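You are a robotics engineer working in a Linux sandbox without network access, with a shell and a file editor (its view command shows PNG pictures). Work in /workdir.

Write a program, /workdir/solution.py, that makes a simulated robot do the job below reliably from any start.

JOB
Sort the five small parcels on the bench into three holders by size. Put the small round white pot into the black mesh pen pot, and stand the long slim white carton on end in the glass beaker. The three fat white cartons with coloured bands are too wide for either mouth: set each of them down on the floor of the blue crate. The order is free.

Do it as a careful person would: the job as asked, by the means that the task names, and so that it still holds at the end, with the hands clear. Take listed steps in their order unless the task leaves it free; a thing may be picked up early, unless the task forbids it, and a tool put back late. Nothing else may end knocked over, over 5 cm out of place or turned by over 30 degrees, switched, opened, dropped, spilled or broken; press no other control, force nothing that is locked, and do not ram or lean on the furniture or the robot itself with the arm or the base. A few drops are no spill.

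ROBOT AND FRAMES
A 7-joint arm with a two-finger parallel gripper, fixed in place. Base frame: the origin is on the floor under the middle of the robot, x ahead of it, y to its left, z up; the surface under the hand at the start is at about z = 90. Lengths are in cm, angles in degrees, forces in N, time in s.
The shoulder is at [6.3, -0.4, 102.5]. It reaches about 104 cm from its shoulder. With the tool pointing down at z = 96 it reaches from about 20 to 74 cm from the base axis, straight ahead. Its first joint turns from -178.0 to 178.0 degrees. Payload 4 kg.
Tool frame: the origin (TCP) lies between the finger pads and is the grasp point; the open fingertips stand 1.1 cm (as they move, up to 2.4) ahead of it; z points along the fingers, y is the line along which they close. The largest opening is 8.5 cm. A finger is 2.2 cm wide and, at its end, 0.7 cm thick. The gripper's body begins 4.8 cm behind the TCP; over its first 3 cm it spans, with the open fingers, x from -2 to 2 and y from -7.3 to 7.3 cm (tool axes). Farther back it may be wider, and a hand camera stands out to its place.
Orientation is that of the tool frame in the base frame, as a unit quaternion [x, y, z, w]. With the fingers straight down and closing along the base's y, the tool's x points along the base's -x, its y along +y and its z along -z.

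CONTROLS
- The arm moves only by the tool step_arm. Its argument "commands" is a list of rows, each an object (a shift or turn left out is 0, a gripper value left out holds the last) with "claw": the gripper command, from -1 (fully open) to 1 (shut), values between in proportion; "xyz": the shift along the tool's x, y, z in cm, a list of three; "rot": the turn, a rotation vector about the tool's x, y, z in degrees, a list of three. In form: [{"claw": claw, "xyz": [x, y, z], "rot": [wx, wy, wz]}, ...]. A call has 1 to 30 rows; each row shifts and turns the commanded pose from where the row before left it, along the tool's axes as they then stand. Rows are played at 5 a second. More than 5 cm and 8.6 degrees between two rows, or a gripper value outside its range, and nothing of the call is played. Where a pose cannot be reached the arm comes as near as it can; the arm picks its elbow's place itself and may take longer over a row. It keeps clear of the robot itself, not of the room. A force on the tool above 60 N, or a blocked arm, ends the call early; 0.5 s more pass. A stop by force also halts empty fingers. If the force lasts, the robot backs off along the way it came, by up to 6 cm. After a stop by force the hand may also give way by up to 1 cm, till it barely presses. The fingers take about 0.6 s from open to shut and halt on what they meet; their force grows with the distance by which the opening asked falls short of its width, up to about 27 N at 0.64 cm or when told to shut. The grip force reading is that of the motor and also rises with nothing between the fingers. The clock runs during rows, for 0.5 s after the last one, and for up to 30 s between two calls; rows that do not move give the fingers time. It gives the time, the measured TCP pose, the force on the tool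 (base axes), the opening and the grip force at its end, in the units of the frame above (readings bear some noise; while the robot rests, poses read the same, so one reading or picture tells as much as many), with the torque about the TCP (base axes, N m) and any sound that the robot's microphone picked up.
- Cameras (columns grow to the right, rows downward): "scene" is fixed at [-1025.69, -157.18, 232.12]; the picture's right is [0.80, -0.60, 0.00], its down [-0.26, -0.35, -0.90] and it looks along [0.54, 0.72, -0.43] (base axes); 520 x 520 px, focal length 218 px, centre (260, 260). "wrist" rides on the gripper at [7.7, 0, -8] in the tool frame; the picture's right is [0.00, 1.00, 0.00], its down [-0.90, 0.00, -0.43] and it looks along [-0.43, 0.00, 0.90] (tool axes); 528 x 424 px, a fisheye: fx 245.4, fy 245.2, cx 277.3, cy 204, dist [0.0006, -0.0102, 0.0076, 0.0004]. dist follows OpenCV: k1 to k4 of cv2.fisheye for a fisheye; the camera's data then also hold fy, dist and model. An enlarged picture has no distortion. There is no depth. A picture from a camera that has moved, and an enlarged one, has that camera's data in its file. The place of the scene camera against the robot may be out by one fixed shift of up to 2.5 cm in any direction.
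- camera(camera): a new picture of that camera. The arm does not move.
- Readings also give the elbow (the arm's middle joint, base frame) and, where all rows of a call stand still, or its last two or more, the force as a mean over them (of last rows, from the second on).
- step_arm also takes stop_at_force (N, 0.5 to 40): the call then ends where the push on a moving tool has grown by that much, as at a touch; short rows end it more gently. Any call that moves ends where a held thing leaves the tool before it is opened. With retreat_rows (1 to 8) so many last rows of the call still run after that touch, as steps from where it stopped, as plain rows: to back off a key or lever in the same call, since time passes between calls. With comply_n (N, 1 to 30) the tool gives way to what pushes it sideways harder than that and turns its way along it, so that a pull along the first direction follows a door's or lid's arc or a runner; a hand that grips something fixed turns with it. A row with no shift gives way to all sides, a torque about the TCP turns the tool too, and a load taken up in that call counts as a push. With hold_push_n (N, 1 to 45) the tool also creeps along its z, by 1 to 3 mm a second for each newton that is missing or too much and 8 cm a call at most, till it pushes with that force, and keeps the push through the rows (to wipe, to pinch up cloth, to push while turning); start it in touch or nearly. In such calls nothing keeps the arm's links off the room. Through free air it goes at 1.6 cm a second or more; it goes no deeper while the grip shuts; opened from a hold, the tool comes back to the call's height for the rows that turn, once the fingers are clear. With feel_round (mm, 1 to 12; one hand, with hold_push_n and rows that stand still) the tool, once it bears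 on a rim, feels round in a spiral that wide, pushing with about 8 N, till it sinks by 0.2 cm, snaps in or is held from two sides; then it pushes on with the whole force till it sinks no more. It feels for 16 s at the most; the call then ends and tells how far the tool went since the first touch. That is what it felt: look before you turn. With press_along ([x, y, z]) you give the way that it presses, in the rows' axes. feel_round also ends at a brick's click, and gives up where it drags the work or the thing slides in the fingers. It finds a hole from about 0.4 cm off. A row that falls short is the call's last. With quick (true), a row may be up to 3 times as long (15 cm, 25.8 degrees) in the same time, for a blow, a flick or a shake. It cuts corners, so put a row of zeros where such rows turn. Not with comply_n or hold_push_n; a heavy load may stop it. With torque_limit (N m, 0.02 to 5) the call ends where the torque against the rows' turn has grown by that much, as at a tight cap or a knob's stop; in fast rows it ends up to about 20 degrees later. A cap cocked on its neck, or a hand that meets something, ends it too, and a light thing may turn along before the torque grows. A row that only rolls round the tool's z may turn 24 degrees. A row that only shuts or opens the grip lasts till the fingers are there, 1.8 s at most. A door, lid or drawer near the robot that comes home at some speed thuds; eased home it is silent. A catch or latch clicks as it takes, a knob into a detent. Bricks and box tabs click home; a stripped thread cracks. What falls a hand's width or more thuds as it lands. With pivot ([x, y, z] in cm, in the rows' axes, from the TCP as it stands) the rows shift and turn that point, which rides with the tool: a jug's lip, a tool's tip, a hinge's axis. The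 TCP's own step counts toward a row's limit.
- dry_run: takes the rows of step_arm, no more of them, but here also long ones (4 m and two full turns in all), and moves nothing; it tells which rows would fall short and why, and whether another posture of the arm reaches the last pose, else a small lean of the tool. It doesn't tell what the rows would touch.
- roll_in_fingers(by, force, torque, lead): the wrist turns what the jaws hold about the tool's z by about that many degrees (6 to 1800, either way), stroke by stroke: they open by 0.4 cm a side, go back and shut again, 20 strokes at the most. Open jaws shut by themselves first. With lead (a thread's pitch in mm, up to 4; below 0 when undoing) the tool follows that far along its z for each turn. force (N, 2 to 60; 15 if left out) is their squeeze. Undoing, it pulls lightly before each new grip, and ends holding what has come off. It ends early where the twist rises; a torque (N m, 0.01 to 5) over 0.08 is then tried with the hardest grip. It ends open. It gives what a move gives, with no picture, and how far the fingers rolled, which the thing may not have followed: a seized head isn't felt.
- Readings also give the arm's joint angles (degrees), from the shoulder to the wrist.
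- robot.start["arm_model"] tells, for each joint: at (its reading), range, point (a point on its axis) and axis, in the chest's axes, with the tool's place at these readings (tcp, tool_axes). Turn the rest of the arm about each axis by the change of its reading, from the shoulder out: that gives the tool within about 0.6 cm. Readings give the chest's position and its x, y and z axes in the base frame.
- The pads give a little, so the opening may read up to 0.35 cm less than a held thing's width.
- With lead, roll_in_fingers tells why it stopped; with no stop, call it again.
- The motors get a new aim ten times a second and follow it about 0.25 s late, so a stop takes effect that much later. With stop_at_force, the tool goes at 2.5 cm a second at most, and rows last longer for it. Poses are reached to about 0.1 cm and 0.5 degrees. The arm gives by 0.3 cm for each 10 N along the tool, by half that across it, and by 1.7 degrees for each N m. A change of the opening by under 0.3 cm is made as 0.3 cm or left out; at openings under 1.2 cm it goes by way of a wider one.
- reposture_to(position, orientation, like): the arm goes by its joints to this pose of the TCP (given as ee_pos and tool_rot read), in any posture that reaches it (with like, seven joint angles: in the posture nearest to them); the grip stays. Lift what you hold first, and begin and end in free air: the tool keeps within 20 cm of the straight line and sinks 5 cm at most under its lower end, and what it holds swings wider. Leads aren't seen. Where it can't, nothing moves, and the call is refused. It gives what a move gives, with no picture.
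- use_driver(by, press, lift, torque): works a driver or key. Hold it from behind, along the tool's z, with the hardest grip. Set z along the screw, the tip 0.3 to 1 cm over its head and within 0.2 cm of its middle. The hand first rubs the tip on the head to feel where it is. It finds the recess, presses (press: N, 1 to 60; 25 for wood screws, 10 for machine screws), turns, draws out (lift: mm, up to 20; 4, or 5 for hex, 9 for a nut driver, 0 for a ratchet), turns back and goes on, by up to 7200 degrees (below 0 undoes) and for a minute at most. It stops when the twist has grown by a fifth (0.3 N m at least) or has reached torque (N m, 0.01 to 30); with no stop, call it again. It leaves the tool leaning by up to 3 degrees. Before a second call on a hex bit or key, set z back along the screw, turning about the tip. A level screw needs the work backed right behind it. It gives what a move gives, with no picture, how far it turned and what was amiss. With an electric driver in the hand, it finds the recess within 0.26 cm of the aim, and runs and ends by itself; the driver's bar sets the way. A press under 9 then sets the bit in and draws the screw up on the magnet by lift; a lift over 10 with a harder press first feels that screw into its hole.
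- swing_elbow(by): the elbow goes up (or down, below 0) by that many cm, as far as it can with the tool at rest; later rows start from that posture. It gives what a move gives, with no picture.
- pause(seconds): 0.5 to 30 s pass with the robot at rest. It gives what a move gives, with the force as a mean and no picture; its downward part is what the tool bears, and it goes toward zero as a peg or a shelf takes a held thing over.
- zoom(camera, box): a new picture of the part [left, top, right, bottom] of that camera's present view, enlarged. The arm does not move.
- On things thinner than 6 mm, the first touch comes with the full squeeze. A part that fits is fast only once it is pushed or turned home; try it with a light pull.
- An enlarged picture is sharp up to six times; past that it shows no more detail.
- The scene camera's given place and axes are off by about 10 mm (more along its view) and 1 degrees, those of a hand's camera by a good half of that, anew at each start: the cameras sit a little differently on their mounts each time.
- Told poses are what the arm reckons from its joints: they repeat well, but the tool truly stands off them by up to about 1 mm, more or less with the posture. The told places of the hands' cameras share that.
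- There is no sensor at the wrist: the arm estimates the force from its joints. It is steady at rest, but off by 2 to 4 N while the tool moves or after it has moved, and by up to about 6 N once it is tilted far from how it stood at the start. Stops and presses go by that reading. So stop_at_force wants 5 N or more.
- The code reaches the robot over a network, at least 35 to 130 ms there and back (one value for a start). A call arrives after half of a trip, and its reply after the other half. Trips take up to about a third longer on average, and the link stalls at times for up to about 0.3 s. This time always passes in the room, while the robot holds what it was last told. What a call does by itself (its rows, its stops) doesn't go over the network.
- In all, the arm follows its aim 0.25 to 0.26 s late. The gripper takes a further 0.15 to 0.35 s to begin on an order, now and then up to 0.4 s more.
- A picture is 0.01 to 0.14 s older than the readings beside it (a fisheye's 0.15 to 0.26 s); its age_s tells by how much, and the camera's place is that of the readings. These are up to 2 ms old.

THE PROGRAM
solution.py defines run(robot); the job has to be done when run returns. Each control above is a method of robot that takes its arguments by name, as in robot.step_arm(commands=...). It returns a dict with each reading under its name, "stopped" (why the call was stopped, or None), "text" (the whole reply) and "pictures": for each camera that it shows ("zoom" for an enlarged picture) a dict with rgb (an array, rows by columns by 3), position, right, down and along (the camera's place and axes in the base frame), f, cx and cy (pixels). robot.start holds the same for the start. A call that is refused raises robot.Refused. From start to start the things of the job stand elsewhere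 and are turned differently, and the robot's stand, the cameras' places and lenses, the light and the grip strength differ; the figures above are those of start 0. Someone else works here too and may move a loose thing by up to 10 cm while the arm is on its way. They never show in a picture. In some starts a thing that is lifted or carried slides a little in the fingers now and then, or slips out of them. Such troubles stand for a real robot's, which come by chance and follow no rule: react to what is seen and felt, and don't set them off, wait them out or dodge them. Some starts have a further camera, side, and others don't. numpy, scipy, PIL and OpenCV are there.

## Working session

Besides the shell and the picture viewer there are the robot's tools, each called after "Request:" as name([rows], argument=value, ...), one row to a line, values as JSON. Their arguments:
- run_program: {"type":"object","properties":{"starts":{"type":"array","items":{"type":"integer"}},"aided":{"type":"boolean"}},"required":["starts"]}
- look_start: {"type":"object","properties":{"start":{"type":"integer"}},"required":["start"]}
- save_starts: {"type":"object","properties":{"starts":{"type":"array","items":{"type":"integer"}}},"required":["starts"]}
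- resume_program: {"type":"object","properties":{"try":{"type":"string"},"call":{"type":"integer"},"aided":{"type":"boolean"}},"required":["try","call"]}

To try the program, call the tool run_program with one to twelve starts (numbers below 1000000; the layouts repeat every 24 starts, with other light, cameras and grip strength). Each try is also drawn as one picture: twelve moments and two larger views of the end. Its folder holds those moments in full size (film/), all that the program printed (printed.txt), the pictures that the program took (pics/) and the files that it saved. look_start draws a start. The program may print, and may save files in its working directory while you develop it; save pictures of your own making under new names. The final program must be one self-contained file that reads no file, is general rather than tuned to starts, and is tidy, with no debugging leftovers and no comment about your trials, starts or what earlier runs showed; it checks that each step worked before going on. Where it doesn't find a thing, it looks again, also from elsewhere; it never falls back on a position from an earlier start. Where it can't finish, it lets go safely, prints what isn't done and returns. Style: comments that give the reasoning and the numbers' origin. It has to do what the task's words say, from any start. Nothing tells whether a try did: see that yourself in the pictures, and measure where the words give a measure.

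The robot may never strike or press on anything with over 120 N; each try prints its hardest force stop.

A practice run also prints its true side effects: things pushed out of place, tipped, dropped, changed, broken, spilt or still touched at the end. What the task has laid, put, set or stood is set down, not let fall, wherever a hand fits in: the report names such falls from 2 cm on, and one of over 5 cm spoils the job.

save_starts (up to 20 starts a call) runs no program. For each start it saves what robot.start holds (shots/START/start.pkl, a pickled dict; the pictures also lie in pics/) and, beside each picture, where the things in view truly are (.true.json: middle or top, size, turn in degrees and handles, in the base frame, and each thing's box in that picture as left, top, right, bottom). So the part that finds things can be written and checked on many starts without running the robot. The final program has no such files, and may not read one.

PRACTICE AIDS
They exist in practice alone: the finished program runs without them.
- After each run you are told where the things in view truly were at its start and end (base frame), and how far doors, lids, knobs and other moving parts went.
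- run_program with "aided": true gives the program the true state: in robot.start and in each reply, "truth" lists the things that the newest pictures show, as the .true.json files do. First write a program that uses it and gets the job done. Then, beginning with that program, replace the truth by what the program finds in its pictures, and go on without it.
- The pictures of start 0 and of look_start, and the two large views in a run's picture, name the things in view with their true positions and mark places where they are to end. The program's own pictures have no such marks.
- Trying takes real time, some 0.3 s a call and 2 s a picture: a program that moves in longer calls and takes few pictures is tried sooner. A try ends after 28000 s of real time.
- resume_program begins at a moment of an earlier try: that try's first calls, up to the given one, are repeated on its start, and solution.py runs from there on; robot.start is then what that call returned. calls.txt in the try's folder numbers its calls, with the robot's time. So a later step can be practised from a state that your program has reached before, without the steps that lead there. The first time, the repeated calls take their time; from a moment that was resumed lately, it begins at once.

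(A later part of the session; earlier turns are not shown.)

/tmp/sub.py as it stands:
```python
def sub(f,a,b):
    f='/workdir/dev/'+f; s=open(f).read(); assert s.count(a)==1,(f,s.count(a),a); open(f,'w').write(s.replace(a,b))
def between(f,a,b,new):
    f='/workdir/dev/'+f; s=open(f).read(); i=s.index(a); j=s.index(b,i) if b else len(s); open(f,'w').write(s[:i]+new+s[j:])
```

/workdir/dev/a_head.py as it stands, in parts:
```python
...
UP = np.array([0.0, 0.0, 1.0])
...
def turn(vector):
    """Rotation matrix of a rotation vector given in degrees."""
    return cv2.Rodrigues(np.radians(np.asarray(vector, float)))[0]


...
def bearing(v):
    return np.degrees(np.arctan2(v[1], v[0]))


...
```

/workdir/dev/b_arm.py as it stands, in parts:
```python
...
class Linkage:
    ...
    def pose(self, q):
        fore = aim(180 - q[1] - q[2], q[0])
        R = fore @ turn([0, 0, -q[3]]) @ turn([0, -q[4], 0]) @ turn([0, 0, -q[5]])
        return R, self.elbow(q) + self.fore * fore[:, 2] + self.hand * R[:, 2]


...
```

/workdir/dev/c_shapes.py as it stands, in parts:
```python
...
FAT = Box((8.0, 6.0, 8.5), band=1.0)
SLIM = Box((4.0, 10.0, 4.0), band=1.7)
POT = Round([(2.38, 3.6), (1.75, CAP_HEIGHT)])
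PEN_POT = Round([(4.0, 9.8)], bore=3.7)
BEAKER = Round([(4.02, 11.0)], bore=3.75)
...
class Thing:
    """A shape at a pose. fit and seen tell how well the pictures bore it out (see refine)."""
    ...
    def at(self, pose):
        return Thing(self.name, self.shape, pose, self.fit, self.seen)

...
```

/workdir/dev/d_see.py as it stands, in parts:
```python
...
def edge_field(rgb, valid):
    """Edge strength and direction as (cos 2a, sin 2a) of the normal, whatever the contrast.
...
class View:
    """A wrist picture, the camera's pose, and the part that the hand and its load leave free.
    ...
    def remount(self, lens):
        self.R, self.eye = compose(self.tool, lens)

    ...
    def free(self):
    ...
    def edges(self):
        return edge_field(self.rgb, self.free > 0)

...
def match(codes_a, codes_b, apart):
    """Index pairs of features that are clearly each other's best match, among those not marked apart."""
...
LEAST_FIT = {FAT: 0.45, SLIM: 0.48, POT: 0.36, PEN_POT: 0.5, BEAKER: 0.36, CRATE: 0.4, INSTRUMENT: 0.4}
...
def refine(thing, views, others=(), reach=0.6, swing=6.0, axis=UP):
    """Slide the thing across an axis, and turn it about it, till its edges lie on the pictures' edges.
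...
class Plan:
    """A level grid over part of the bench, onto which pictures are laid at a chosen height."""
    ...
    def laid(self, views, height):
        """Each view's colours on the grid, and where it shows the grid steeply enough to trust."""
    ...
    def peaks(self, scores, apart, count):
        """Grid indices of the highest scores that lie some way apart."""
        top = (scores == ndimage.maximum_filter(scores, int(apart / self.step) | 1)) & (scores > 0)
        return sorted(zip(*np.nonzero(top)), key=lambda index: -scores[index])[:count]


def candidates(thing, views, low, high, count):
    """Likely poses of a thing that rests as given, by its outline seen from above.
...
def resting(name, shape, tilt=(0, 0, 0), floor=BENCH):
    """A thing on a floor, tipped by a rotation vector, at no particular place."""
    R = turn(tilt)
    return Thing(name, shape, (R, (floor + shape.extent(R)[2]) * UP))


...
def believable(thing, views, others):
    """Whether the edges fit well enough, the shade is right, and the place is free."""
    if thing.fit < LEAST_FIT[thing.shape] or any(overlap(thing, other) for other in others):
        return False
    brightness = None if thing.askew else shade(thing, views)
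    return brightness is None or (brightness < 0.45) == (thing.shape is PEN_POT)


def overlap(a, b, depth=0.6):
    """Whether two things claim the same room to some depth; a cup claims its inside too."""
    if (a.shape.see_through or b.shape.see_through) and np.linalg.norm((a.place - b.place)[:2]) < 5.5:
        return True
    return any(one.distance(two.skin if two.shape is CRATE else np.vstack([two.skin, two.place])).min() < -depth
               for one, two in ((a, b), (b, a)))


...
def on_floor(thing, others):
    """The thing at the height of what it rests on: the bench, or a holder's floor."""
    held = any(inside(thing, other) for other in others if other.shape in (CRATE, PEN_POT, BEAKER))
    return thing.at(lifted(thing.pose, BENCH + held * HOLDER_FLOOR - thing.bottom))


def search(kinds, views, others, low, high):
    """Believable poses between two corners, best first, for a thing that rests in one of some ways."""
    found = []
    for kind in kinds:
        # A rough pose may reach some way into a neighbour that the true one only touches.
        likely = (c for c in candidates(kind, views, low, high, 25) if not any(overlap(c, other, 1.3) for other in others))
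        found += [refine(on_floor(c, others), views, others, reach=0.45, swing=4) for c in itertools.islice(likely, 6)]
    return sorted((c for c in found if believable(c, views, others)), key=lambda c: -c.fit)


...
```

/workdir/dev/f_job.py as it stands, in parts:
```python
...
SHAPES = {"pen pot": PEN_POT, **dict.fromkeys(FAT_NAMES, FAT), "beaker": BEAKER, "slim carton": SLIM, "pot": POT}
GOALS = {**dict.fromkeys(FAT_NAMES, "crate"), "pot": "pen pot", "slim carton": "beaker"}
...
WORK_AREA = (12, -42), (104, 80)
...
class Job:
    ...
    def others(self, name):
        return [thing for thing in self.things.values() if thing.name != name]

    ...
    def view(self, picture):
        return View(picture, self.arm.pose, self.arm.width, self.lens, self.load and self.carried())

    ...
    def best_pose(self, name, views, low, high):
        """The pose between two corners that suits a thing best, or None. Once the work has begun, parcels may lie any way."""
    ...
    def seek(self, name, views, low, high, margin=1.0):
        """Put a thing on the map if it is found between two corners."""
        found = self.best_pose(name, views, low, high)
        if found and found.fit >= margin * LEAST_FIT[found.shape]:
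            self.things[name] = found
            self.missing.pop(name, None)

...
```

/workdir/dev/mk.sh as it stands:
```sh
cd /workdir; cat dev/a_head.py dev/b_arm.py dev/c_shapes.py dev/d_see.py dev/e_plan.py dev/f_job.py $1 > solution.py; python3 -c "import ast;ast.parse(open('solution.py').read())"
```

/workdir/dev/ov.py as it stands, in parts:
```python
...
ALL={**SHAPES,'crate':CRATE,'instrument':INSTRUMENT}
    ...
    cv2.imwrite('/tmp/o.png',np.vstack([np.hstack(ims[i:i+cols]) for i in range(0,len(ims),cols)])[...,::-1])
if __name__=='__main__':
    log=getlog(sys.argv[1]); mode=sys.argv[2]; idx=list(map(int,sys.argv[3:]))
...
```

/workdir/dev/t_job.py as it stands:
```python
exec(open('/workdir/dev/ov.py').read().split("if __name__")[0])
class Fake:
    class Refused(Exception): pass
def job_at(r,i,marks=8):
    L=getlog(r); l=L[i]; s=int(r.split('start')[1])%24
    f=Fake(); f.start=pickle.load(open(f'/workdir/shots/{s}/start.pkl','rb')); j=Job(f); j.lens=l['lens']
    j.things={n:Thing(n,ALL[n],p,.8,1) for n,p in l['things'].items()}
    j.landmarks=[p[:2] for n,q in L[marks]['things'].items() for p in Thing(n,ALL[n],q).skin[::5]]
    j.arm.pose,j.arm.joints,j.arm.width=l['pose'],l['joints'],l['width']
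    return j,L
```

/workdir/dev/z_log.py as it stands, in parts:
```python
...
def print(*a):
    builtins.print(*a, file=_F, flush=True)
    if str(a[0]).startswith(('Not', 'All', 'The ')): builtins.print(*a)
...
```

```bash
cd /workdir && export OMP_NUM_THREADS=1 OPENBLAS_NUM_THREADS=1; python3 - <<'E'
exec(open('/tmp/sub.py').read())
sub('d_see.py','low, high, 25) if not','low, high, 200) if not')
sub('d_see.py','itertools.islice(likely, 6)','itertools.islice(likely, 10)')
sub('d_see.py','''    """Whether the edges fit well enough, the shade is right, and the place is free."""
    if thing.fit < LEAST_FIT[thing.shape] or any(overlap(thing, other) for other in others):
        return False
''','''    """Whether enough of its edges fit well enough, the place is free, and the shade is right."""
    if thing.fit < LEAST_FIT[thing.shape] or thing.seen < min(0.9, 0.4 * len(views)):
        return False
    if any(overlap(thing, other) for other in others):
        return False
''')
E
cat > dev/t_seek.py <<'E'
# regression: re-find parcels after falls, and look for absent ones
exec(open('/workdir/dev/t_job.py').read())
import re,time
TN={'tube cap box':'slim carton','weighing pot':'pot'}
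part=int(sys.argv[1]); n=bad=0
for d in sorted(glob.glob('/workdir/runs/01[5-9]_start*'))[part::2]:
    r=d.split('/')[-1]; lines=open(d+'/trace.txt').read().split('\n'); looks=[]; prev=False; groups=[]
    for l in lines:
        m=re.match(r'  look (\d+)',l)
        if m:
            if not prev: looks=[]
            looks.append(int(m.group(1))); prev=True
        elif not l.startswith('   load') and not l.startswith('      '):
            if prev and len(looks) in(3,6) and looks[0]>8 and looks[0]<110: groups.append(looks)
            prev=False
    if not groups: continue
    j,L=job_at(r,8); done=set()
    for g in groups:
        l=L[g[-1]]
        if l['load']: continue
        j.things={k:Thing(k,ALL[k],p,.8,1) for k,p in L[min(g[-1]+1,len(L)-1)]['things'].items()}; V=[view(L[i]) for i in g]
        spot=np.mean([v.eye for v in V],0)*[1,1,0]+[2,0,90]; win=WORK_AREA if len(g)==6 else (spot-22,spot+22)
        for tn,name in TN.items():
            t=l['truth'][tn]; c=np.array(t['centre']); cup=j.things.get(GOALS[name])
            gone=c[2]<80 or cup and np.linalg.norm((cup.place-c)[:2])<3 or (c[:2]<win[0][:2]).any() or (c[:2]>win[1][:2]).any()
            if not gone and name in l['things']: continue
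            key=(name,len(g),gone or tuple(c))
            if key in done: continue
            done.add(key); t0=time.time(); b=j.best_pose(name,V,*map(np.array,win)); n+=1
            if gone and b or not gone and (not b or np.linalg.norm(b.place-c)>.6): bad+=1; print(r,g[0],len(g),name,'absent' if gone else (c,t['tilt']),b and (b.place,round(b.fit,2),round(b.seen,1)),'%.0fs'%(time.time()-t0),flush=True)
print(n,bad)
E
python3 dev/t_seek.py 0 > /tmp/a.txt 2>&1 & python3 dev/t_seek.py 1; wait; cat /tmp/a.txt
```

```text
016_start20 71 6 slim carton absent (array([32.07, 46.09, 92.  ]), np.float64(0.5), np.float64(3.3)) 11s
016_start37 51 3 slim carton absent (array([32.77, 51.69, 92.  ]), np.float64(0.6), np.float64(1.6)) 2s
016_start37 57 6 slim carton absent (array([32.01, 31.79, 92.  ]), np.float64(0.52), np.float64(3.0)) 10s
017_start46 18 3 slim carton absent (array([37.12, 42.86, 92.5 ]), np.float64(0.65), np.float64(1.5)) 2s
017_start61 48 6 slim carton absent (array([32.22, 33.2 , 92.  ]), np.float64(0.5), np.float64(3.0)) 11s
018_start55 94 3 pot (array([61.1, -5.2, 92.4]), 90) None 2s
018_start55 101 6 pot (array([61.1, -5.2, 92.4]), 90) None 4s
59 7
015_start10 58 6 slim carton absent (array([28.17, 24.09, 92.  ]), np.float64(0.57), np.float64(2.0)) 8s
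015_start13 18 3 slim carton absent (array([55.39,  7.28, 92.  ]), np.float64(0.5), np.float64(2.0)) 2s
016_start34 30 3 pot (array([73.4, -3.8, 92.4]), 90) None 2s
018_start48 12 3 slim carton absent (array([22.87, 36.57, 92.  ]), np.float64(0.55), np.float64(1.5)) 2s
018_start50 24 3 slim carton absent (array([30.61, 48.57, 92.5 ]), np.float64(0.49), np.float64(1.0)) 2s
018_start54 51 3 slim carton absent (array([75.9 ,  7.96, 92.  ]), np.float64(0.72), np.float64(1.6)) 2s
56 6
```

```bash
cd /workdir && export OMP_NUM_THREADS=1 OPENBLAS_NUM_THREADS=1; python3 - <<'E'
exec(open('/workdir/dev/t_job.py').read())
for r,g in(('018_start55',range(101,107)),('018_start55',range(107,113)),('018_start55',(94,95,96)),('016_start34',(30,31,32))):
    j,L=job_at(r,g[-1]+1); VV=[view(L[i]) for i in g]; O=j.others('pot'); tr=np.array(L[g[-1]]['truth']['weighing pot']['centre'])
    spot=np.mean([v.eye for v in VV],0)*[1,1,0]+[2,0,90]; a=WORK_AREA if len(g)==6 else (spot-22,spot+22); print(r,g,a,tr)
    k=resting('pot',POT,(90,0,0)); m=0
    for n,c in enumerate(candidates(k,VV,*a,200)):
        ok=not any(overlap(c,o,1.3) for o in O); m+=ok
        if np.linalg.norm(c.place-tr)<2 or ok and m<14:
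            q=refine(on_floor(c,O),VV,O,.45,4); print('  ',n,m,ok,c.place,round(bearing(c.pose[0][:,2])),'%.2f %.2f'%(q.fit,q.seen),believable(q,VV,O))
E
```

```text
018_start55 range(101, 107) ((12, -42), (104, 80)) [61.1 -5.2 92.4]
   0 1 True [37.8  18.8  92.38] 0 -0.10 3.10 False
   4 2 True [57.4  40.4  92.38] -90 0.06 2.59 False
   6 3 True [32.   37.2  92.38] -90 0.07 2.48 False
   7 4 True [33.6  49.8  92.38] -85 0.02 2.28 False
   8 5 True [32.8  40.   92.38] -90 -0.13 2.43 False
   9 6 True [33.6  51.   92.38] -85 0.03 1.98 False
   10 7 True [32.8  42.4  92.38] 90 0.01 2.60 False
   17 8 True [38.4  52.   92.38] 90 0.00 0.00 False
   22 9 True [68.2  76.6  92.38] 85 0.00 0.00 False
   23 10 True [64.4  75.   92.38] 80 0.10 0.39 False
   24 11 True [39.2  28.6  92.38] 5 -0.11 1.04 False
   25 12 True [61.   -5.2  92.38] 150 0.60 5.86 True
   26 13 True [50.   18.8  92.38] 180 0.00 3.58 False
018_start55 range(107, 113) ((12, -42), (104, 80)) [61.1 -5.2 92.4]
   0 1 True [33.8  47.2  92.38] -90 -0.02 1.34 False
   2 2 True [58.2  42.2  92.38] -90 0.13 1.56 False
   4 3 True [33.6  38.8  92.38] -90 -0.14 1.31 False
   5 4 True [57.6  40.4  92.38] -95 0.19 2.04 False
   9 5 True [33.8  50.4  92.38] 85 -0.12 0.89 False
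   10 6 True [33.6  40.6  92.38] 90 -0.08 1.33 False
   11 7 True [32.8  42.2  92.38] -90 -0.11 1.32 False
   16 8 True [38.8  18.4  92.38] 175 -0.01 3.06 False
   18 9 True [58.2  49.4  92.38] 90 0.27 1.77 False
   21 10 True [57.6  26.6  92.38] -95 0.09 1.93 False
   22 11 True [41.   18.4  92.38] 5 -0.01 3.00 False
   31 12 True [67.4  66.4  92.38] 70 0.00 0.00 False
   33 13 True [38.   51.8  92.38] 85 0.91 0.27 False
   156 105 True [61.6  -5.6  92.38] 150 0.62 5.55 True
018_start55 (94, 95, 96) (array([33.81, -6.78, 68.  ]), array([ 77.81,  37.22, 112.  ])) [61.1 -5.2 92.4]
   0 1 True [37.81 18.82 92.38] 0 0.06 1.84 False
   2 2 True [57.81 31.62 92.38] -95 -0.10 1.10 False
   3 3 True [58.21 32.82 92.38] -80 -0.26 0.92 False
   4 4 True [58.01 29.02 92.38] -95 -0.20 1.34 False
   6 5 True [36.21 29.22 92.38] 0 -0.12 0.58 False
   9 6 True [40.81 18.42 92.38] 10 0.03 2.04 False
   11 7 True [58.21 22.42 92.38] -90 -0.16 1.48 False
   12 8 True [38.41 29.22 92.38] -5 -0.09 0.57 False
   15 9 True [44.81 17.02 92.38] 175 -0.21 2.08 False
   16 10 True [52.01 17.02 92.38] 5 -0.13 2.27 False
   20 11 True [49.81 17.02 92.38] 175 -0.21 2.20 False
   24 12 True [53.81 33.82 92.38] -80 0.05 2.84 False
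   25 13 True [41.81 14.62 92.38] 0 0.02 2.73 False
   45 28 True [61.01 -4.98 92.38] 145 0.64 3.00 True
   55 34 True [59.21 -4.78 92.38] 75 0.11 3.00 False
016_start34 (30, 31, 32) (array([ 49.63, -19.59,  68.  ]), array([ 93.63,  24.41, 112.  ])) [73.4 -3.8 92.4]
   0 1 True [54.63 21.41 92.38] 95 0.23 2.50 False
   2 2 True [52.03 19.41 92.38] 0 0.23 1.89 False
   3 3 True [73.23 -4.39 92.38] 150 0.29 2.86 False
   4 4 True [ 82.83 -14.79  92.38] -50 0.13 2.00 False
   5 5 True [ 80.83 -12.79  92.38] 140 0.10 2.00 False
   6 6 True [81.03 21.41 92.38] 15 0.10 3.00 False
   8 7 True [59.23 21.01 92.38] -100 0.06 3.00 False
   9 8 True [52.03 15.01 92.38] 180 0.07 2.82 False
   11 9 True [69.63 -0.99 92.38] 50 0.09 2.89 False
   12 10 True [ 65.63 -15.59  92.38] 115 0.05 1.36 False
   17 11 True [ 70.63 -16.79  92.38] 80 0.12 1.00 False
   20 12 True [ 64.23 -13.99  92.38] -65 0.09 1.52 False
   21 13 True [78.03 20.41 92.38] 40 0.13 3.00 False
```

```bash
cd /workdir && export OMP_NUM_THREADS=1 OPENBLAS_NUM_THREADS=1; cat > dev/t_rank.py <<'E'
exec(open('/workdir/dev/t_job.py').read())
import re,time,inspect
def cand(thing, views, low, high, count, LEV, MODE):
    plan = Plan(low, high, 0.2)
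    R, centre = thing.pose
    points, along = thing.shape.edges(R.T @ UP * 500)
    points, along = points @ R.T, along @ R.T
    lying=thing.shape.is_round and abs(R[2, 2]) < 0.5
    level = (LEV if lying else points[:, 2].max())
    outline = (np.abs(points[:, 2] - level) < 0.8) & (np.abs(along[:, 2]) < 0.1)
    if lying and LEV: outline=(points[:,2]>-.1)&(np.abs(along[:,2])<.9)
    points, along = points[outline], along[outline]
    field, cover = np.zeros(plan.points.shape[:2] + (2,), np.float32), 0.0
    for _, rgb, valid in plan.laid(views, centre[2] + level):
        field += edge_field(rgb, valid); cover = cover + valid
    field /= np.float32(np.maximum(cover, 1) + 0.5)[..., None]
    upright = thing.shape.is_round and not lying
    yaws = [0] if upright else range(0, 360 if thing.shape.band or thing.shape.is_round else 180, 5)
    size, scores = int(np.abs(points).max() * 1.5 / plan.step) + 2, []
    g=np.abs(along[:,0])>np.abs(along[:,1])
    for yaw in yaws:
        S=[]
        for m in(g,~g):
            uv = (points[m] @ turn(yaw * UP).T)[:, :2] / plan.step + size
            angle = 2 * (np.arctan2(along[m, 1], along[m, 0]) + np.radians(yaw))
            kernel = np.zeros((2 * size + 1, 2 * size + 1, 2), np.float32)
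            if m.any(): np.add.at(kernel, tuple(uv.round().astype(int).T[::-1]), -np.column_stack([np.cos(angle), np.sin(angle)]))
            S.append(sum(cv2.filter2D(field[..., c], -1, kernel[..., c], borderType=cv2.BORDER_CONSTANT) for c in (0, 1)))
        scores.append(S[0]+S[1] if not MODE else np.sqrt(S[0].clip(0)*S[1].clip(0)))
    scores = np.array(scores)
    return [thing.at((turn(yaws[scores[(slice(None), *index)].argmax()] * UP) @ R, plan.points[index] + centre[2] * UP))
            for index in plan.peaks(scores.max(0), 2.0, count)]
if __name__=='__main__':
  part=int(sys.argv[1])
  for d in sorted(glob.glob('/workdir/runs/01[3-9]_start*'))[part::2]:
    r=d.split('/')[-1]; lines=open(d+'/trace.txt').read().split('\n'); looks=[]; prev=False; groups=[]
    if not any("'weig'" in l for l in lines): continue
    for l in lines:
        m=re.match(r'  look (\d+)',l)
        if m:
            if not prev: looks=[]
            looks.append(int(m.group(1))); prev=True
        elif not l.startswith('   load') and not l.startswith('      '):
            if prev and len(looks) in(3,6) and looks[0]>8 and looks[0]<110: groups.append(looks)
            prev=False
    j,L=job_at(r,8)
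    for g in groups:
        l=L[g[-1]]; t=l['truth']['weighing pot']; c=np.array(t['centre'])
        if l['load'] or abs(t['tilt']-90)>5: continue
        j.things={k:Thing(k,ALL[k],p,.8,1) for k,p in L[min(g[-1]+1,len(L)-1)]['things'].items()}; V=[view(L[i]) for i in g]; O=j.others('pot')
        spot=np.mean([v.eye for v in V],0)*[1,1,0]+[2,0,90]; win=WORK_AREA if len(g)==6 else (spot-25,spot+25); out=f'{r} {g[0]} {len(g)}'
        for LEV,MODE in((0,0),(.6,0),(1.2,0),(.6,1),(1.2,1),(1.8,1)):
            C=[x for x in cand(resting('pot',POT,(90,0,0)),V,*win,100,LEV,MODE) if not any(overlap(x,o,1.3) for o in O)]
            h=[(n,x) for n,x in enumerate(C) if np.linalg.norm((x.place-c)[:2])<1.5]
            out+=' | %3d %.2f'%(h[0][0],refine(on_floor(h[0][1],O),V,O,.6,12).fit) if h else ' |   -     '
        print(out,flush=True)
E
python3 dev/t_rank.py 0 > /tmp/a.txt 2>&1 & python3 dev/t_rank.py 1; wait; cat /tmp/a.txt
```

```text
016_start34 30 3 |   2 0.29 |   0 0.77 |   0 0.77 |   0 0.77 |   0 0.77 |   0 0.77
016_start34 34 3 |   1 0.65 |   0 0.65 |   2 0.65 |   0 0.65 |   1 0.65 |   1 0.65
017_start39 69 3 |   3 0.59 |   0 0.59 |   2 0.59 |   0 0.59 |   0 0.59 |   0 0.59
017_start39 84 3 |   0 0.65 |   1 0.65 |   2 0.65 |   0 0.65 |   1 0.65 |   1 0.65
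017_start45 54 3 |   0 0.70 |   0 0.70 |   1 0.70 |   0 0.70 |   0 0.70 |   0 0.70
Traceback (most recent call last):
  File "/workdir/dev/t_rank.py", line 36, in <module>
    r=d.split('/')[-1]; lines=open(d+'/trace.txt').read().split('\n'); looks=[]; prev=False; groups=[]
                              ~~~~^^^^^^^^^^^^^^^^
FileNotFoundError: [Errno 2] No such file or directory: '/workdir/runs/014_start12/trace.txt'
```

```bash
cd /workdir && export OMP_NUM_THREADS=1 OPENBLAS_NUM_THREADS=1; sed -i 's/01\[3-9\]_start/01[5-9]_start/' dev/t_rank.py; python3 dev/t_rank.py 0 > /tmp/a.txt 2>&1 & python3 dev/t_rank.py 1; wait; cat /tmp/a.txt
```

```text
016_start20 35 3 |   2 0.74 |   0 0.75 |   0 0.74 |   0 0.74 |   0 0.74 |   0 0.74
018_start55 76 3 |   7 0.83 |   0 0.69 |   0 0.69 |   0 0.83 |   0 0.83 |   0 0.84
018_start55 81 3 |   9 0.87 |   0 0.53 |   0 0.53 |   0 0.87 |   0 0.87 |   0 0.87
018_start55 94 3 |  13 0.64 |  10 0.64 |   3 0.64 |   0 0.64 |   0 0.64 |   0 0.64
018_start55 98 3 |   4 0.69 |   7 0.68 |   5 0.69 |   0 0.68 |   0 0.69 |   0 0.47
018_start55 101 6 |  11 0.60 |   -      |   8 0.60 |   0 0.60 |   0 0.60 |   1 0.60
018_start55 107 6 |   -      |  45 0.62 |  13 0.62 |   0 0.62 |   1 0.62 |   1 0.62
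016_start34 30 3 |   2 0.29 |   0 0.77 |   0 0.77 |   0 0.77 |   0 0.77 |   0 0.77
016_start34 34 3 |   1 0.65 |   0 0.65 |   2 0.65 |   0 0.65 |   1 0.65 |   1 0.65
017_start39 69 3 |   3 0.59 |   0 0.59 |   2 0.59 |   0 0.59 |   0 0.59 |   0 0.59
017_start39 84 3 |   0 0.65 |   1 0.65 |   2 0.65 |   0 0.65 |   1 0.65 |   1 0.65
017_start45 54 3 |   0 0.70 |   0 0.70 |   1 0.70 |   0 0.70 |   0 0.70 |   0 0.70
```

```bash
cd /workdir && export OMP_NUM_THREADS=1 OPENBLAS_NUM_THREADS=1; python3 - <<'E'
exec(open('/tmp/sub.py').read())
between('d_see.py','''    plan = Plan(low, high, 0.2)
    R, centre = thing.pose''','''    return [thing.at((turn(yaws[scores''','''    plan = Plan(low, high, 0.2)
    R, centre = thing.pose
    points, along = thing.shape.edges(R.T @ UP * 500)
    points, along = points @ R.T, along @ R.T
    rolls = thing.shape.is_round and abs(R[2, 2]) < 0.5
    if rolls:       # a lying pot has no level top: its flanks and the upper halves of its rings stand for one
        level, outline = 0.6, (points[:, 2] > -0.1) & (np.abs(along[:, 2]) < 0.9)
    else:
        level = points[:, 2].max()
        outline = (points[:, 2] > level - 0.8) & (np.abs(along[:, 2]) < 0.1)
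    field, cover = np.zeros(plan.points.shape[:2] + (2,), np.float32), 0.0
    for _, rgb, valid in plan.laid(views, centre[2] + level):
        field += edge_field(rgb, valid)
        cover = cover + valid
    field /= np.float32(np.maximum(cover, 1) + 0.5)[..., None]
    size = int(np.abs(points).max() * 1.5 / plan.step) + 2

    def response(part, yaw):
        """For each place on the grid, how well a part of the outline lies on edges that run its way."""
        uv = (points[part] @ turn(yaw * UP).T)[:, :2] / plan.step + size
        angle = 2 * (np.arctan2(along[part, 1], along[part, 0]) + np.radians(yaw))
        kernel = np.zeros((2 * size + 1, 2 * size + 1, 2), np.float32)
        np.add.at(kernel, tuple(uv.round().astype(int).T[::-1]), -np.column_stack([np.cos(angle), np.sin(angle)]))
        return sum(cv2.filter2D(field[..., c], -1, kernel[..., c], borderType=cv2.BORDER_CONSTANT) for c in (0, 1)).clip(0)

    # The edges along and across both have to be there, or any long, straight edge would score well.
    lengthwise = np.abs(along[:, 0]) > np.abs(along[:, 1])
    yaws = range(0, 360, 5) if rolls or not thing.shape.is_round else [0]
    scores = np.array([response(outline & lengthwise, yaw) * response(outline & ~lengthwise, yaw) for yaw in yaws])
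''')
sub('d_see.py','low, high, 200) if not','low, high, 60) if not')
sub('d_see.py','itertools.islice(likely, 10)','itertools.islice(likely, 8)')
E
cat > dev/t_first.py <<'E'
exec(open('/workdir/dev/t_job.py').read())
TN = {'lens tissue box': FAT, 'sealing ring box': FAT, 'syringe filter box': FAT, 'tube cap box': SLIM, 'weighing pot': POT, 'pen pot': PEN_POT, 'beaker': BEAKER}
for d in sorted(glob.glob('/workdir/runs/01[35-9]_start*'))[int(sys.argv[1])::2]:
    r=d.split('/')[-1]; j,L=job_at(r,8); j.landmarks=[]; V=[View(l['pic'],l['pose'],l['width'],L[0]['lens']) for l in L[:8]]
    for v in V: v.free; v.remount(j.lens)
    j.things={k:t for k,t in j.things.items() if k in('crate','instrument')}; out=''
    for n in SHAPES:
        j.seek(n,V,*WORK_AREA); t=j.things.get(n)
        e=t and min(np.linalg.norm(t.place-v['centre']) for k,v in L[7]['truth'].items() if TN.get(k) is t.shape)
        if not t or e>.4 or t.fit<1.25*LEAST_FIT[t.shape]: out+=f' {n} {t and (round(e,2),round(t.fit,2))}'
    print(r[4:],out,end=';',flush=True)
E
time (python3 dev/t_first.py 0 > /tmp/a.txt 2>&1 & python3 dev/t_first.py 1; wait; cat /tmp/a.txt)
```

```text
start15 ;start21 ;start5 ;start7  beaker (np.float64(0.43), np.float64(0.6));start11 ;start14 ;start9  third fat carton (np.float64(0.11), np.float64(0.55)) slim carton (np.float64(0.06), np.float64(0.56));start17 ;start20 ;start37 ;start38 ;start43 ;start46 ;start61 ;start49 ;start51 ;start53 ;start55 ;start12 ;start19 ;start4 ;start6 ;start10 ;start13 ;start8 ;start16 ;start18 ;start34 ;start36 ;start39 ;start45 ;start47 ;start48 ;start50 ;start52 ;start54 ;
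real	5m35.305s
user	10m53.704s
sys	0m10.149s
```

```bash
cd /workdir && ls dev runs | head -100 && wc -l dev/*.py && cat dev/mk.sh && cat dev/z_log.py
```

```text
dev:
a_head.py
b_arm.py
c_shapes.py
cal.pkl
d_see.py
e_plan.py
f_job.py
kin0.py
mk.sh
mont.py
ov.py
p1.py
p2.py
p3.py
p4.py
p5.py
p6.py
t_askew.py
t_cal.py
t_cal2.py
t_chart.py
t_dim.py
t_err.py
t_face.py
t_first.py
t_hold.py
t_hold2.py
t_ink.py
t_ink2.py
t_ink3.py
t_inst.py
t_job.py
t_mask.py
t_ov.py
t_plan.py
t_rank.py
t_route.py
t_route2.py
t_see.py
t_seek.py
t_shape.py
tr.sh
z_log.py

runs:
002_start1
004_start0
005_start22
006_start24
006_start25
006_start26
006_start27
006_start28
006_start29
006_start30
006_start31
006_start32
006_start33
006_start34
006_start35
007_start3
008_start23
009_start0
010_start0
010_start1
010_start2
010_start3
011_start0
011_start1
012_start0
012_start1
012_start2
012_start3
013_start12
013_start15
013_start19
013_start21
013_start4
013_start5
013_start6
013_start7
014_start12
015_start10
015_start11
015_start13
015_start14
015_start8
015_start9
016_start16
016_start17
016_start18
016_start20
016_start34
016_start37
017_start36
017_start38
017_start39
017_start43
017_start45
    73 dev/a_head.py
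   109 dev/b_arm.py
   178 dev/c_shapes.py
   577 dev/d_see.py
   368 dev/e_plan.py
   518 dev/f_job.py
    45 dev/kin0.py
    11 dev/mont.py
    31 dev/ov.py
    26 dev/p1.py
    40 dev/p2.py
    48 dev/p3.py
    35 dev/p4.py
    12 dev/p5.py
    22 dev/p6.py
    12 dev/t_askew.py
    69 dev/t_cal.py
    31 dev/t_cal2.py
    12 dev/t_chart.py
    23 dev/t_dim.py
    23 dev/t_err.py
    19 dev/t_face.py
    11 dev/t_first.py
    17 dev/t_hold.py
    29 dev/t_hold2.py
    10 dev/t_ink.py
    31 dev/t_ink2.py
    43 dev/t_ink3.py
    16 dev/t_inst.py
    10 dev/t_job.py
     7 dev/t_mask.py
    29 dev/t_ov.py
    31 dev/t_plan.py
    56 dev/t_rank.py
    18 dev/t_route.py
    32 dev/t_route2.py
    22 dev/t_see.py
    31 dev/t_seek.py
    37 dev/t_shape.py
    91 dev/z_log.py
  2803 total
cd /workdir; cat dev/a_head.py dev/b_arm.py dev/c_shapes.py dev/d_see.py dev/e_plan.py dev/f_job.py $1 > solution.py; python3 -c "import ast;ast.parse(open('solution.py').read())"


# ================= development harness =================
import pickle, time, builtins
_F = open('trace.txt', 'w')
def print(*a):
    builtins.print(*a, file=_F, flush=True)
    if str(a[0]).startswith(('Not', 'All', 'The ')): builtins.print(*a)
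np.set_printoptions(precision=2, suppress=True, linewidth=200)
_TN = {'lens tissue box': FAT, 'sealing ring box': FAT, 'syringe filter box': FAT, 'tube cap box': SLIM, 'weighing pot': POT, 'pen pot': PEN_POT, 'beaker': BEAKER, 'incoming sample crate': CRATE, 'spare detector': INSTRUMENT}
_LOG = []; _TRUTH = {}
SABOTAGE = {FAT: .5, SLIM: .3, POT: .3}; MAXDROPS = 5
class _Spy:
    def __init__(s, r): s.r = r; s.start = r.start; s.Refused = r.Refused; s.t = 0; s.drops = 0; s.rng = np.random.default_rng(int(r.start['pictures']['wrist']['rgb'].sum()))
    def __getattr__(s, k):
        f = getattr(s.r, k)
        def g(**a):
            if k == 'step_arm' and SABOTAGE and _JOB.hold and list(a) == ['commands'] and len(a['commands']) > 7 and s.drops < MAXDROPS \
                    and np.linalg.norm([c.get('xyz', [0, 0, 0]) for c in a['commands']], axis=1).max() > 1.6 and s.rng.random() < SABOTAGE[_JOB.load.shape]:
                n = s.rng.integers(0, min(20, len(a['commands']) - 3)); s.drops += 1
                a['commands'] = a['commands'][:n + 3] + [{}] * 2 + [{'claw': 1 - 2 * (_JOB.transfer.grip.width - SQUEEZE) / WIDEST}] + [{}] * 3; a['commands'][n]['claw'] = -1; print('      SABOTAGE', n)
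            o = f(**a); s.t = o.get('t', s.t)
            for t in o.get('truth', []):
                if 'centre' in t:
                    old = _TRUTH.get(t['name'])
                    if old and t['name'] in _TN and np.linalg.norm(np.subtract(old['centre'], t['centre'])) > .15 and not (_JOB.load and _JOB.load.shape is _TN[t['name']]):
                        print('      TRUTH', t['name'], old['centre'], old.get('yaw'), '->', t['centre'], 'tilt', t.get('tilt'), t.get('foot_top_z'))
                    _TRUTH[t['name']] = t
            if k == 'camera': s.pic = o['pictures']['wrist']
            if o.get('stopped'): print('      STOP', k, o['stopped'][:150], o.get('ee_pos'), o.get('force'), o.get('gripper_width'))
            for line in o.get('text', '').split('\n'):
                if 'sound' in line.lower() or 'hear' in line.lower(): print('      SOUND', line[:150])
            return o
        return g
def _err(t):
    c = [np.array(v['centre']) for k, v in _TRUTH.items() if _TN.get(k) is t.shape]
    return min((t.place - x for x in c), key=np.linalg.norm) if c else None
def _wrap(name, after):
    f = getattr(Job, name)
    def g(self, *a, **k):
        before = dict(self.things); t0 = time.time()
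        r = f(self, *a, **k); after(self, r, a, before, time.time() - t0); return r
    setattr(Job, name, g)
def _map(self, r, a, before, dt):
    for n in before:
        if n not in self.things: print('   gone', n)
    for n, t in self.things.items():
        if before.get(n) is not t: print(f'   {n}: {t.place} fit {t.fit:.2f} seen {t.seen:.1f} err {_err(t)} up {t.pose[0][2]}')
def _look(self, v, a, before, dt):
    _LOG.append(dict(t=self.robot.t, pic=self.robot.pic, pose=self.arm.pose, width=self.arm.width, joints=self.arm.joints, lens=self.lens, truth=dict(_TRUTH),
                     things={n: t.pose for n, t in self.things.items()}, load=self.load and (self.load.name, self.load.pose, self.transfer.grip.load.pose)))
    print(f'  look {len(_LOG) - 1} t={self.robot.t:.0f} at {self.arm.pose[1]} j {self.arm.joints.round()} w {self.arm.width}')
    if self.load: _gauge(self, 0, 0, 0, 0)
def _gauge(self, r, a, before, dt):
    c = self.carried()
    print(f'   load like {_LIKE[0]:.2f} fit {_LIKE[1]:.2f} known {self.hold.known} motion {self.hold.motion} err {_err(c)} tilt {np.degrees(np.arccos(c.pose[0][2, 2].clip(-1, 1))):.0f} {[v.get("tilt") for k, v in _TRUTH.items() if _TN.get(k) is self.load.shape]}')
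_LIKE = [0]
_hu = Hold.update
def _hu2(self, view, others):
    _hu(self, view, others); _LIKE[:] = [x[0] for x in self.scores(view, self.motion, np.zeros((1, 2)), False)][::-1]
Hold.update = _hu2
_wrap('plan_put', lambda s, r, a, b, dt: print(f'  plan_put {r.pose[1]} fall {r.fall:.1f} cost {r.cost:.1f} {dt:.1f}s')); _wrap('track', _map); _wrap('seek', _map); _wrap('look', _look)
_wrap('chart', lambda s, r, a, b, dt: print('  chart %.1fs' % dt, [(n, t.place, round(t.fit, 2), _err(t)) for n, t in s.things.items() if n in ('crate', 'instrument')]))
_wrap('first_survey', lambda s, r, a, b, dt: print('lens', s.lens[1], turn_of(s.lens[0])))
_wrap('choose', lambda s, r, a, b, dt: print('CHOOSE %.1fs' % dt, r and ('DRAG', r.thing.name, r.shift) if isinstance(r, Drag) else r and (r.grip.load.name, [float(x) for x in r.grip.form], float(round(r.cost, 1)), float(round(r.pick.opening, 1)), 'holder' if r.plan_put == s.into_holder else 'bench')))
_wrap('lower', lambda s, r, a, b, dt: print(f'  lower to {a[0][1]} short {r:.2f} off {s.arm.pose[1] - a[0][1]} F {s.arm.reply["force"]}'))
_wrap('check_cup', lambda s, r, a, b, dt: print('  in cup', a, s.in_cups))
_wrap('find_missing', lambda s, r, a, b, dt: print('  STATE %.0fs' % dt, [(k[:4], v['centre'], v['tilt']) for k, v in _TRUTH.items() if _TN.get(k) in (FAT, SLIM, POT) and v['tilt']]))
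def _mis(s, r, a, b, dt):
    for n, t in s.things.items():
        c = [v for k, v in _TRUTH.items() if _TN.get(k) is t.shape]
        if c and n != 'instrument':
            v = min(c, key=lambda v: np.linalg.norm(t.place - v['centre'])); tilt = np.degrees(np.arccos(t.pose[0][2, 2].clip(-1, 1)))
            if np.linalg.norm(t.place - v['centre']) > .7 or t.shape is not SLIM and abs(tilt - v['tilt']) > 8: print('  STATE MISMATCH', n, t.place, round(tilt), round(t.fit, 2), v['centre'], v['tilt'])
_wrap('choose', _mis)
_wrap('put_aside', lambda s, r, a, b, dt: print('  PUT ASIDE', s.hold.known, s.blocks))
_open = Arm.open_to
def _o(self, w):
    _open(self, w); print(f'  open_to {w:.2f} -> {self.width} f {self.reply["finger_force"]}')
Arm.open_to = _o
_init = Job.__init__
def _i(self, robot):
    global _JOB; _JOB = self; _init(self, robot)
Job.__init__ = _i
_run = run
def run(robot):
    spy = _Spy(robot)
    try: _run(spy)
    finally:
        print('end t', spy.t); pickle.dump(_LOG, open('log.pkl', 'wb'))
_wrap('straighten', lambda s, r, a, b, dt: dt > .05 and print('  STATE straightened', s.arm.joints.round()))
```

```bash
cd /workdir && cat dev/a_head.py dev/b_arm.py
```

```text
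"""Sort five parcels into a crate, a pen pot and a beaker, by the wrist camera alone.

Lengths are in cm and angles in degrees unless a name says otherwise. A pose is a pair
(R, p) of a rotation matrix and a place in the base frame. The fixed cameras are not used:
they may stand ten metres away, and their places are known too roughly.
"""
import collections
import contextlib
import copy
import functools
import itertools

import cv2
import numpy as np
from scipy import ndimage
from scipy.optimize import least_squares
from scipy.spatial.transform import Rotation

BENCH = 90.0                          # height of the bench top
UP = np.array([0.0, 0.0, 1.0])
WIDEST = 8.5                          # the gripper's largest opening


# ---------------------------------------------------------------- geometry

def unit(v):
    v = np.asarray(v, float)
    return v / np.maximum(np.linalg.norm(v, axis=-1, keepdims=True), 1e-9)


def turn(vector):
    """Rotation matrix of a rotation vector given in degrees."""
    return cv2.Rodrigues(np.radians(np.asarray(vector, float)))[0]


def turn_of(R):
    """Rotation vector, in degrees, of a rotation matrix."""
    return Rotation.from_matrix(R).as_rotvec(degrees=True)


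def heading(angle):
    return np.array([np.cos(np.radians(angle)), np.sin(np.radians(angle)), 0.0])


def bearing(v):
    return np.degrees(np.arctan2(v[1], v[0]))


def off_line(points, a, b):
    """How far points lie from the stretch between a and b."""
    share = np.clip((points - a) @ (b - a) / ((b - a) @ (b - a)), 0, 1)
    return np.linalg.norm(points - a - np.outer(share, b - a), axis=1)


def compose(a, b):
    return a[0] @ b[0], a[0] @ b[1] + a[1]


def inverse(a):
    return a[0].T, -a[0].T @ a[1]


def carry(pose, points):
    return points @ pose[0].T + pose[1]


def lifted(pose, height):
    return pose[0], pose[1] + height * UP


def aim(lean, azimuth, roll=0.0):
    """Tool axes that lean from straight down toward an azimuth; at roll 0 the camera is on top."""
    return turn([0, 0, azimuth]) @ turn([0, -lean, 0]) @ np.diag([1.0, -1.0, -1.0]) @ turn([0, 0, roll])


# ---------------------------------------------------------------- the arm

class Linkage:
    """Closed-form kinematics with the elbow straight above the shoulder-wrist line.

    A posture is (j1, j2, j4, j5, j6, j7); the third joint stays at zero. The arm's
    centimetre offsets are left out, which the margins on the joint ranges allow for.
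    """

    def __init__(self, start):
        model = start["arm_model"]
        points = np.array(model["point"]) + start["chest position"]
        self.shoulder = np.append(points[0, :2], points[1, 2])
        self.upper = np.linalg.norm(points[3] - points[1])
        self.fore = np.linalg.norm(points[5] - points[3])
        self.hand = np.linalg.norm(np.array(model["tcp"]) - model["point"][5])
        self.low, self.high = np.array(model["range"])[[0, 1, 3, 4, 5, 6]].T + [[6], [-6]]
        # Stay off the stretched elbow and the straight wrist, where small moves need big swings.
        self.low[2], self.low[4] = 16.0, 12.0

    def solve(self, pose):
        """The posture that reaches a pose, joint ranges aside; None if it is out of reach."""
        R, p = pose
        w = p - self.hand * R[:, 2] - self.shoulder
        a, b = self.upper, self.fore
        bend = (w @ w - a * a - b * b) / (2 * a * b)
        if abs(bend) > 1:
            return None
        j4 = np.arccos(bend)
        j2 = np.arctan2(np.hypot(w[0], w[1]), w[2]) - np.arctan2(b * np.sin(j4), a + b * bend)
        j1, j2, j4 = bearing(w), np.degrees(j2), np.degrees(j4)
        M = aim(180 - j2 - j4, j1).T @ R
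        wrist = np.arctan2(M[1, 2], -M[0, 2]), np.arccos(np.clip(M[2, 2], -1, 1)), np.arctan2(M[2, 1], M[2, 0])
        return np.array([j1, j2, j4, *np.degrees(wrist)])

    def posture(self, pose):
        """As solve, but None also where a joint would be too near its end."""
        q = self.solve(pose)
        return q if q is not None and (q >= self.low).all() and (q <= self.high).all() else None

    def elbow(self, q):
        return self.shoulder + self.upper * aim(180 - q[1], q[0])[:, 2]

    def pose(self, q):
        fore = aim(180 - q[1] - q[2], q[0])
        R = fore @ turn([0, 0, -q[3]]) @ turn([0, -q[4], 0]) @ turn([0, 0, -q[5]])
        return R, self.elbow(q) + self.fore * fore[:, 2] + self.hand * R[:, 2]


def between(a, b, share):
    return a[0] @ turn(share * turn_of(a[0].T @ b[0])), a[1] + share * (b[1] - a[1])


def rows_needed(a, b, shift=4.5, angle=7.5):
    """How many rows, unrounded, lie between two poses (a row may be 5 cm and 8.6 degrees)."""
    return max(np.linalg.norm(b[1] - a[1]) / shift, np.linalg.norm(turn_of(a[0].T @ b[0])) / angle)


class Arm:
    """The robot's controls, in terms of poses in the base frame."""

    def __init__(self, robot):
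        self.robot = robot
        self.linkage = Linkage(robot.start)
        self.note(robot.start)

    def note(self, reply):
        self.reply = reply
        self.pose = Rotation.from_quat(reply["tool_rot"]).as_matrix(), np.array(reply["ee_pos"], float)
        self.joints = np.array(reply["joint angles"], float)
        self.width = reply["gripper_width"]

    def rows(self, poses):
        steps = [compose(inverse(a), b) for a, b in zip([self.pose] + poses, poses)]
        return [{"xyz": p.tolist(), "rot": turn_of(R).tolist()} for R, p in steps]

    def follow(self, path, speed=4.5, **options):
        """Run through poses at about speed cm a row; False if something stopped the arm."""
        path = [self.pose] + list(path)
        marks = np.cumsum([0] + [rows_needed(a, b, speed) + 1e-6 for a, b in zip(path, path[1:])])
        calls = int(marks[-1] / 26) + 1
        for call in range(calls):
            # Each call starts and ends gently, so that a held thing is not jerked.
            length = marks[-1] / calls
            pace = np.array([0.3, 0.7] + [1.0] * int(length) + [0.7, 0.3] if length > 2 else [1.0] * int(length + 1))
            at = np.interp(length * (call + np.cumsum(pace) / pace.sum()), marks, np.arange(len(path)))
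            legs = np.minimum(at.astype(int), len(path) - 2)
            poses = [between(path[leg], path[leg + 1], s - leg) for leg, s in zip(legs, at)]
            self.note(self.robot.step_arm(commands=self.rows(poses), **options))
            if self.reply["stopped"] or rows_needed(self.pose, poses[-1]) > 0.4:
                return False
        return True

    def open_to(self, width):
        """Set the opening (0 shuts with full force). The still rows give the fingers time."""
        claw = float(np.clip(1 - 2 * width / WIDEST, -1, 1))
        self.note(self.robot.step_arm(commands=[{"claw": claw}] * 4))

    def rest(self):
        self.note(self.robot.pause(seconds=0.5))

    def reposture(self, pose):
        """Go to a pose by the joints, into the posture that the linkage stands for, unless that is refused."""
        like = np.insert(self.linkage.solve(pose), 2, 0.0)
        with contextlib.suppress(self.robot.Refused):
            self.note(self.robot.reposture_to(position=pose[1].tolist(), like=like.tolist(),
                                              orientation=Rotation.from_matrix(pose[0]).as_quat().tolist()))
```

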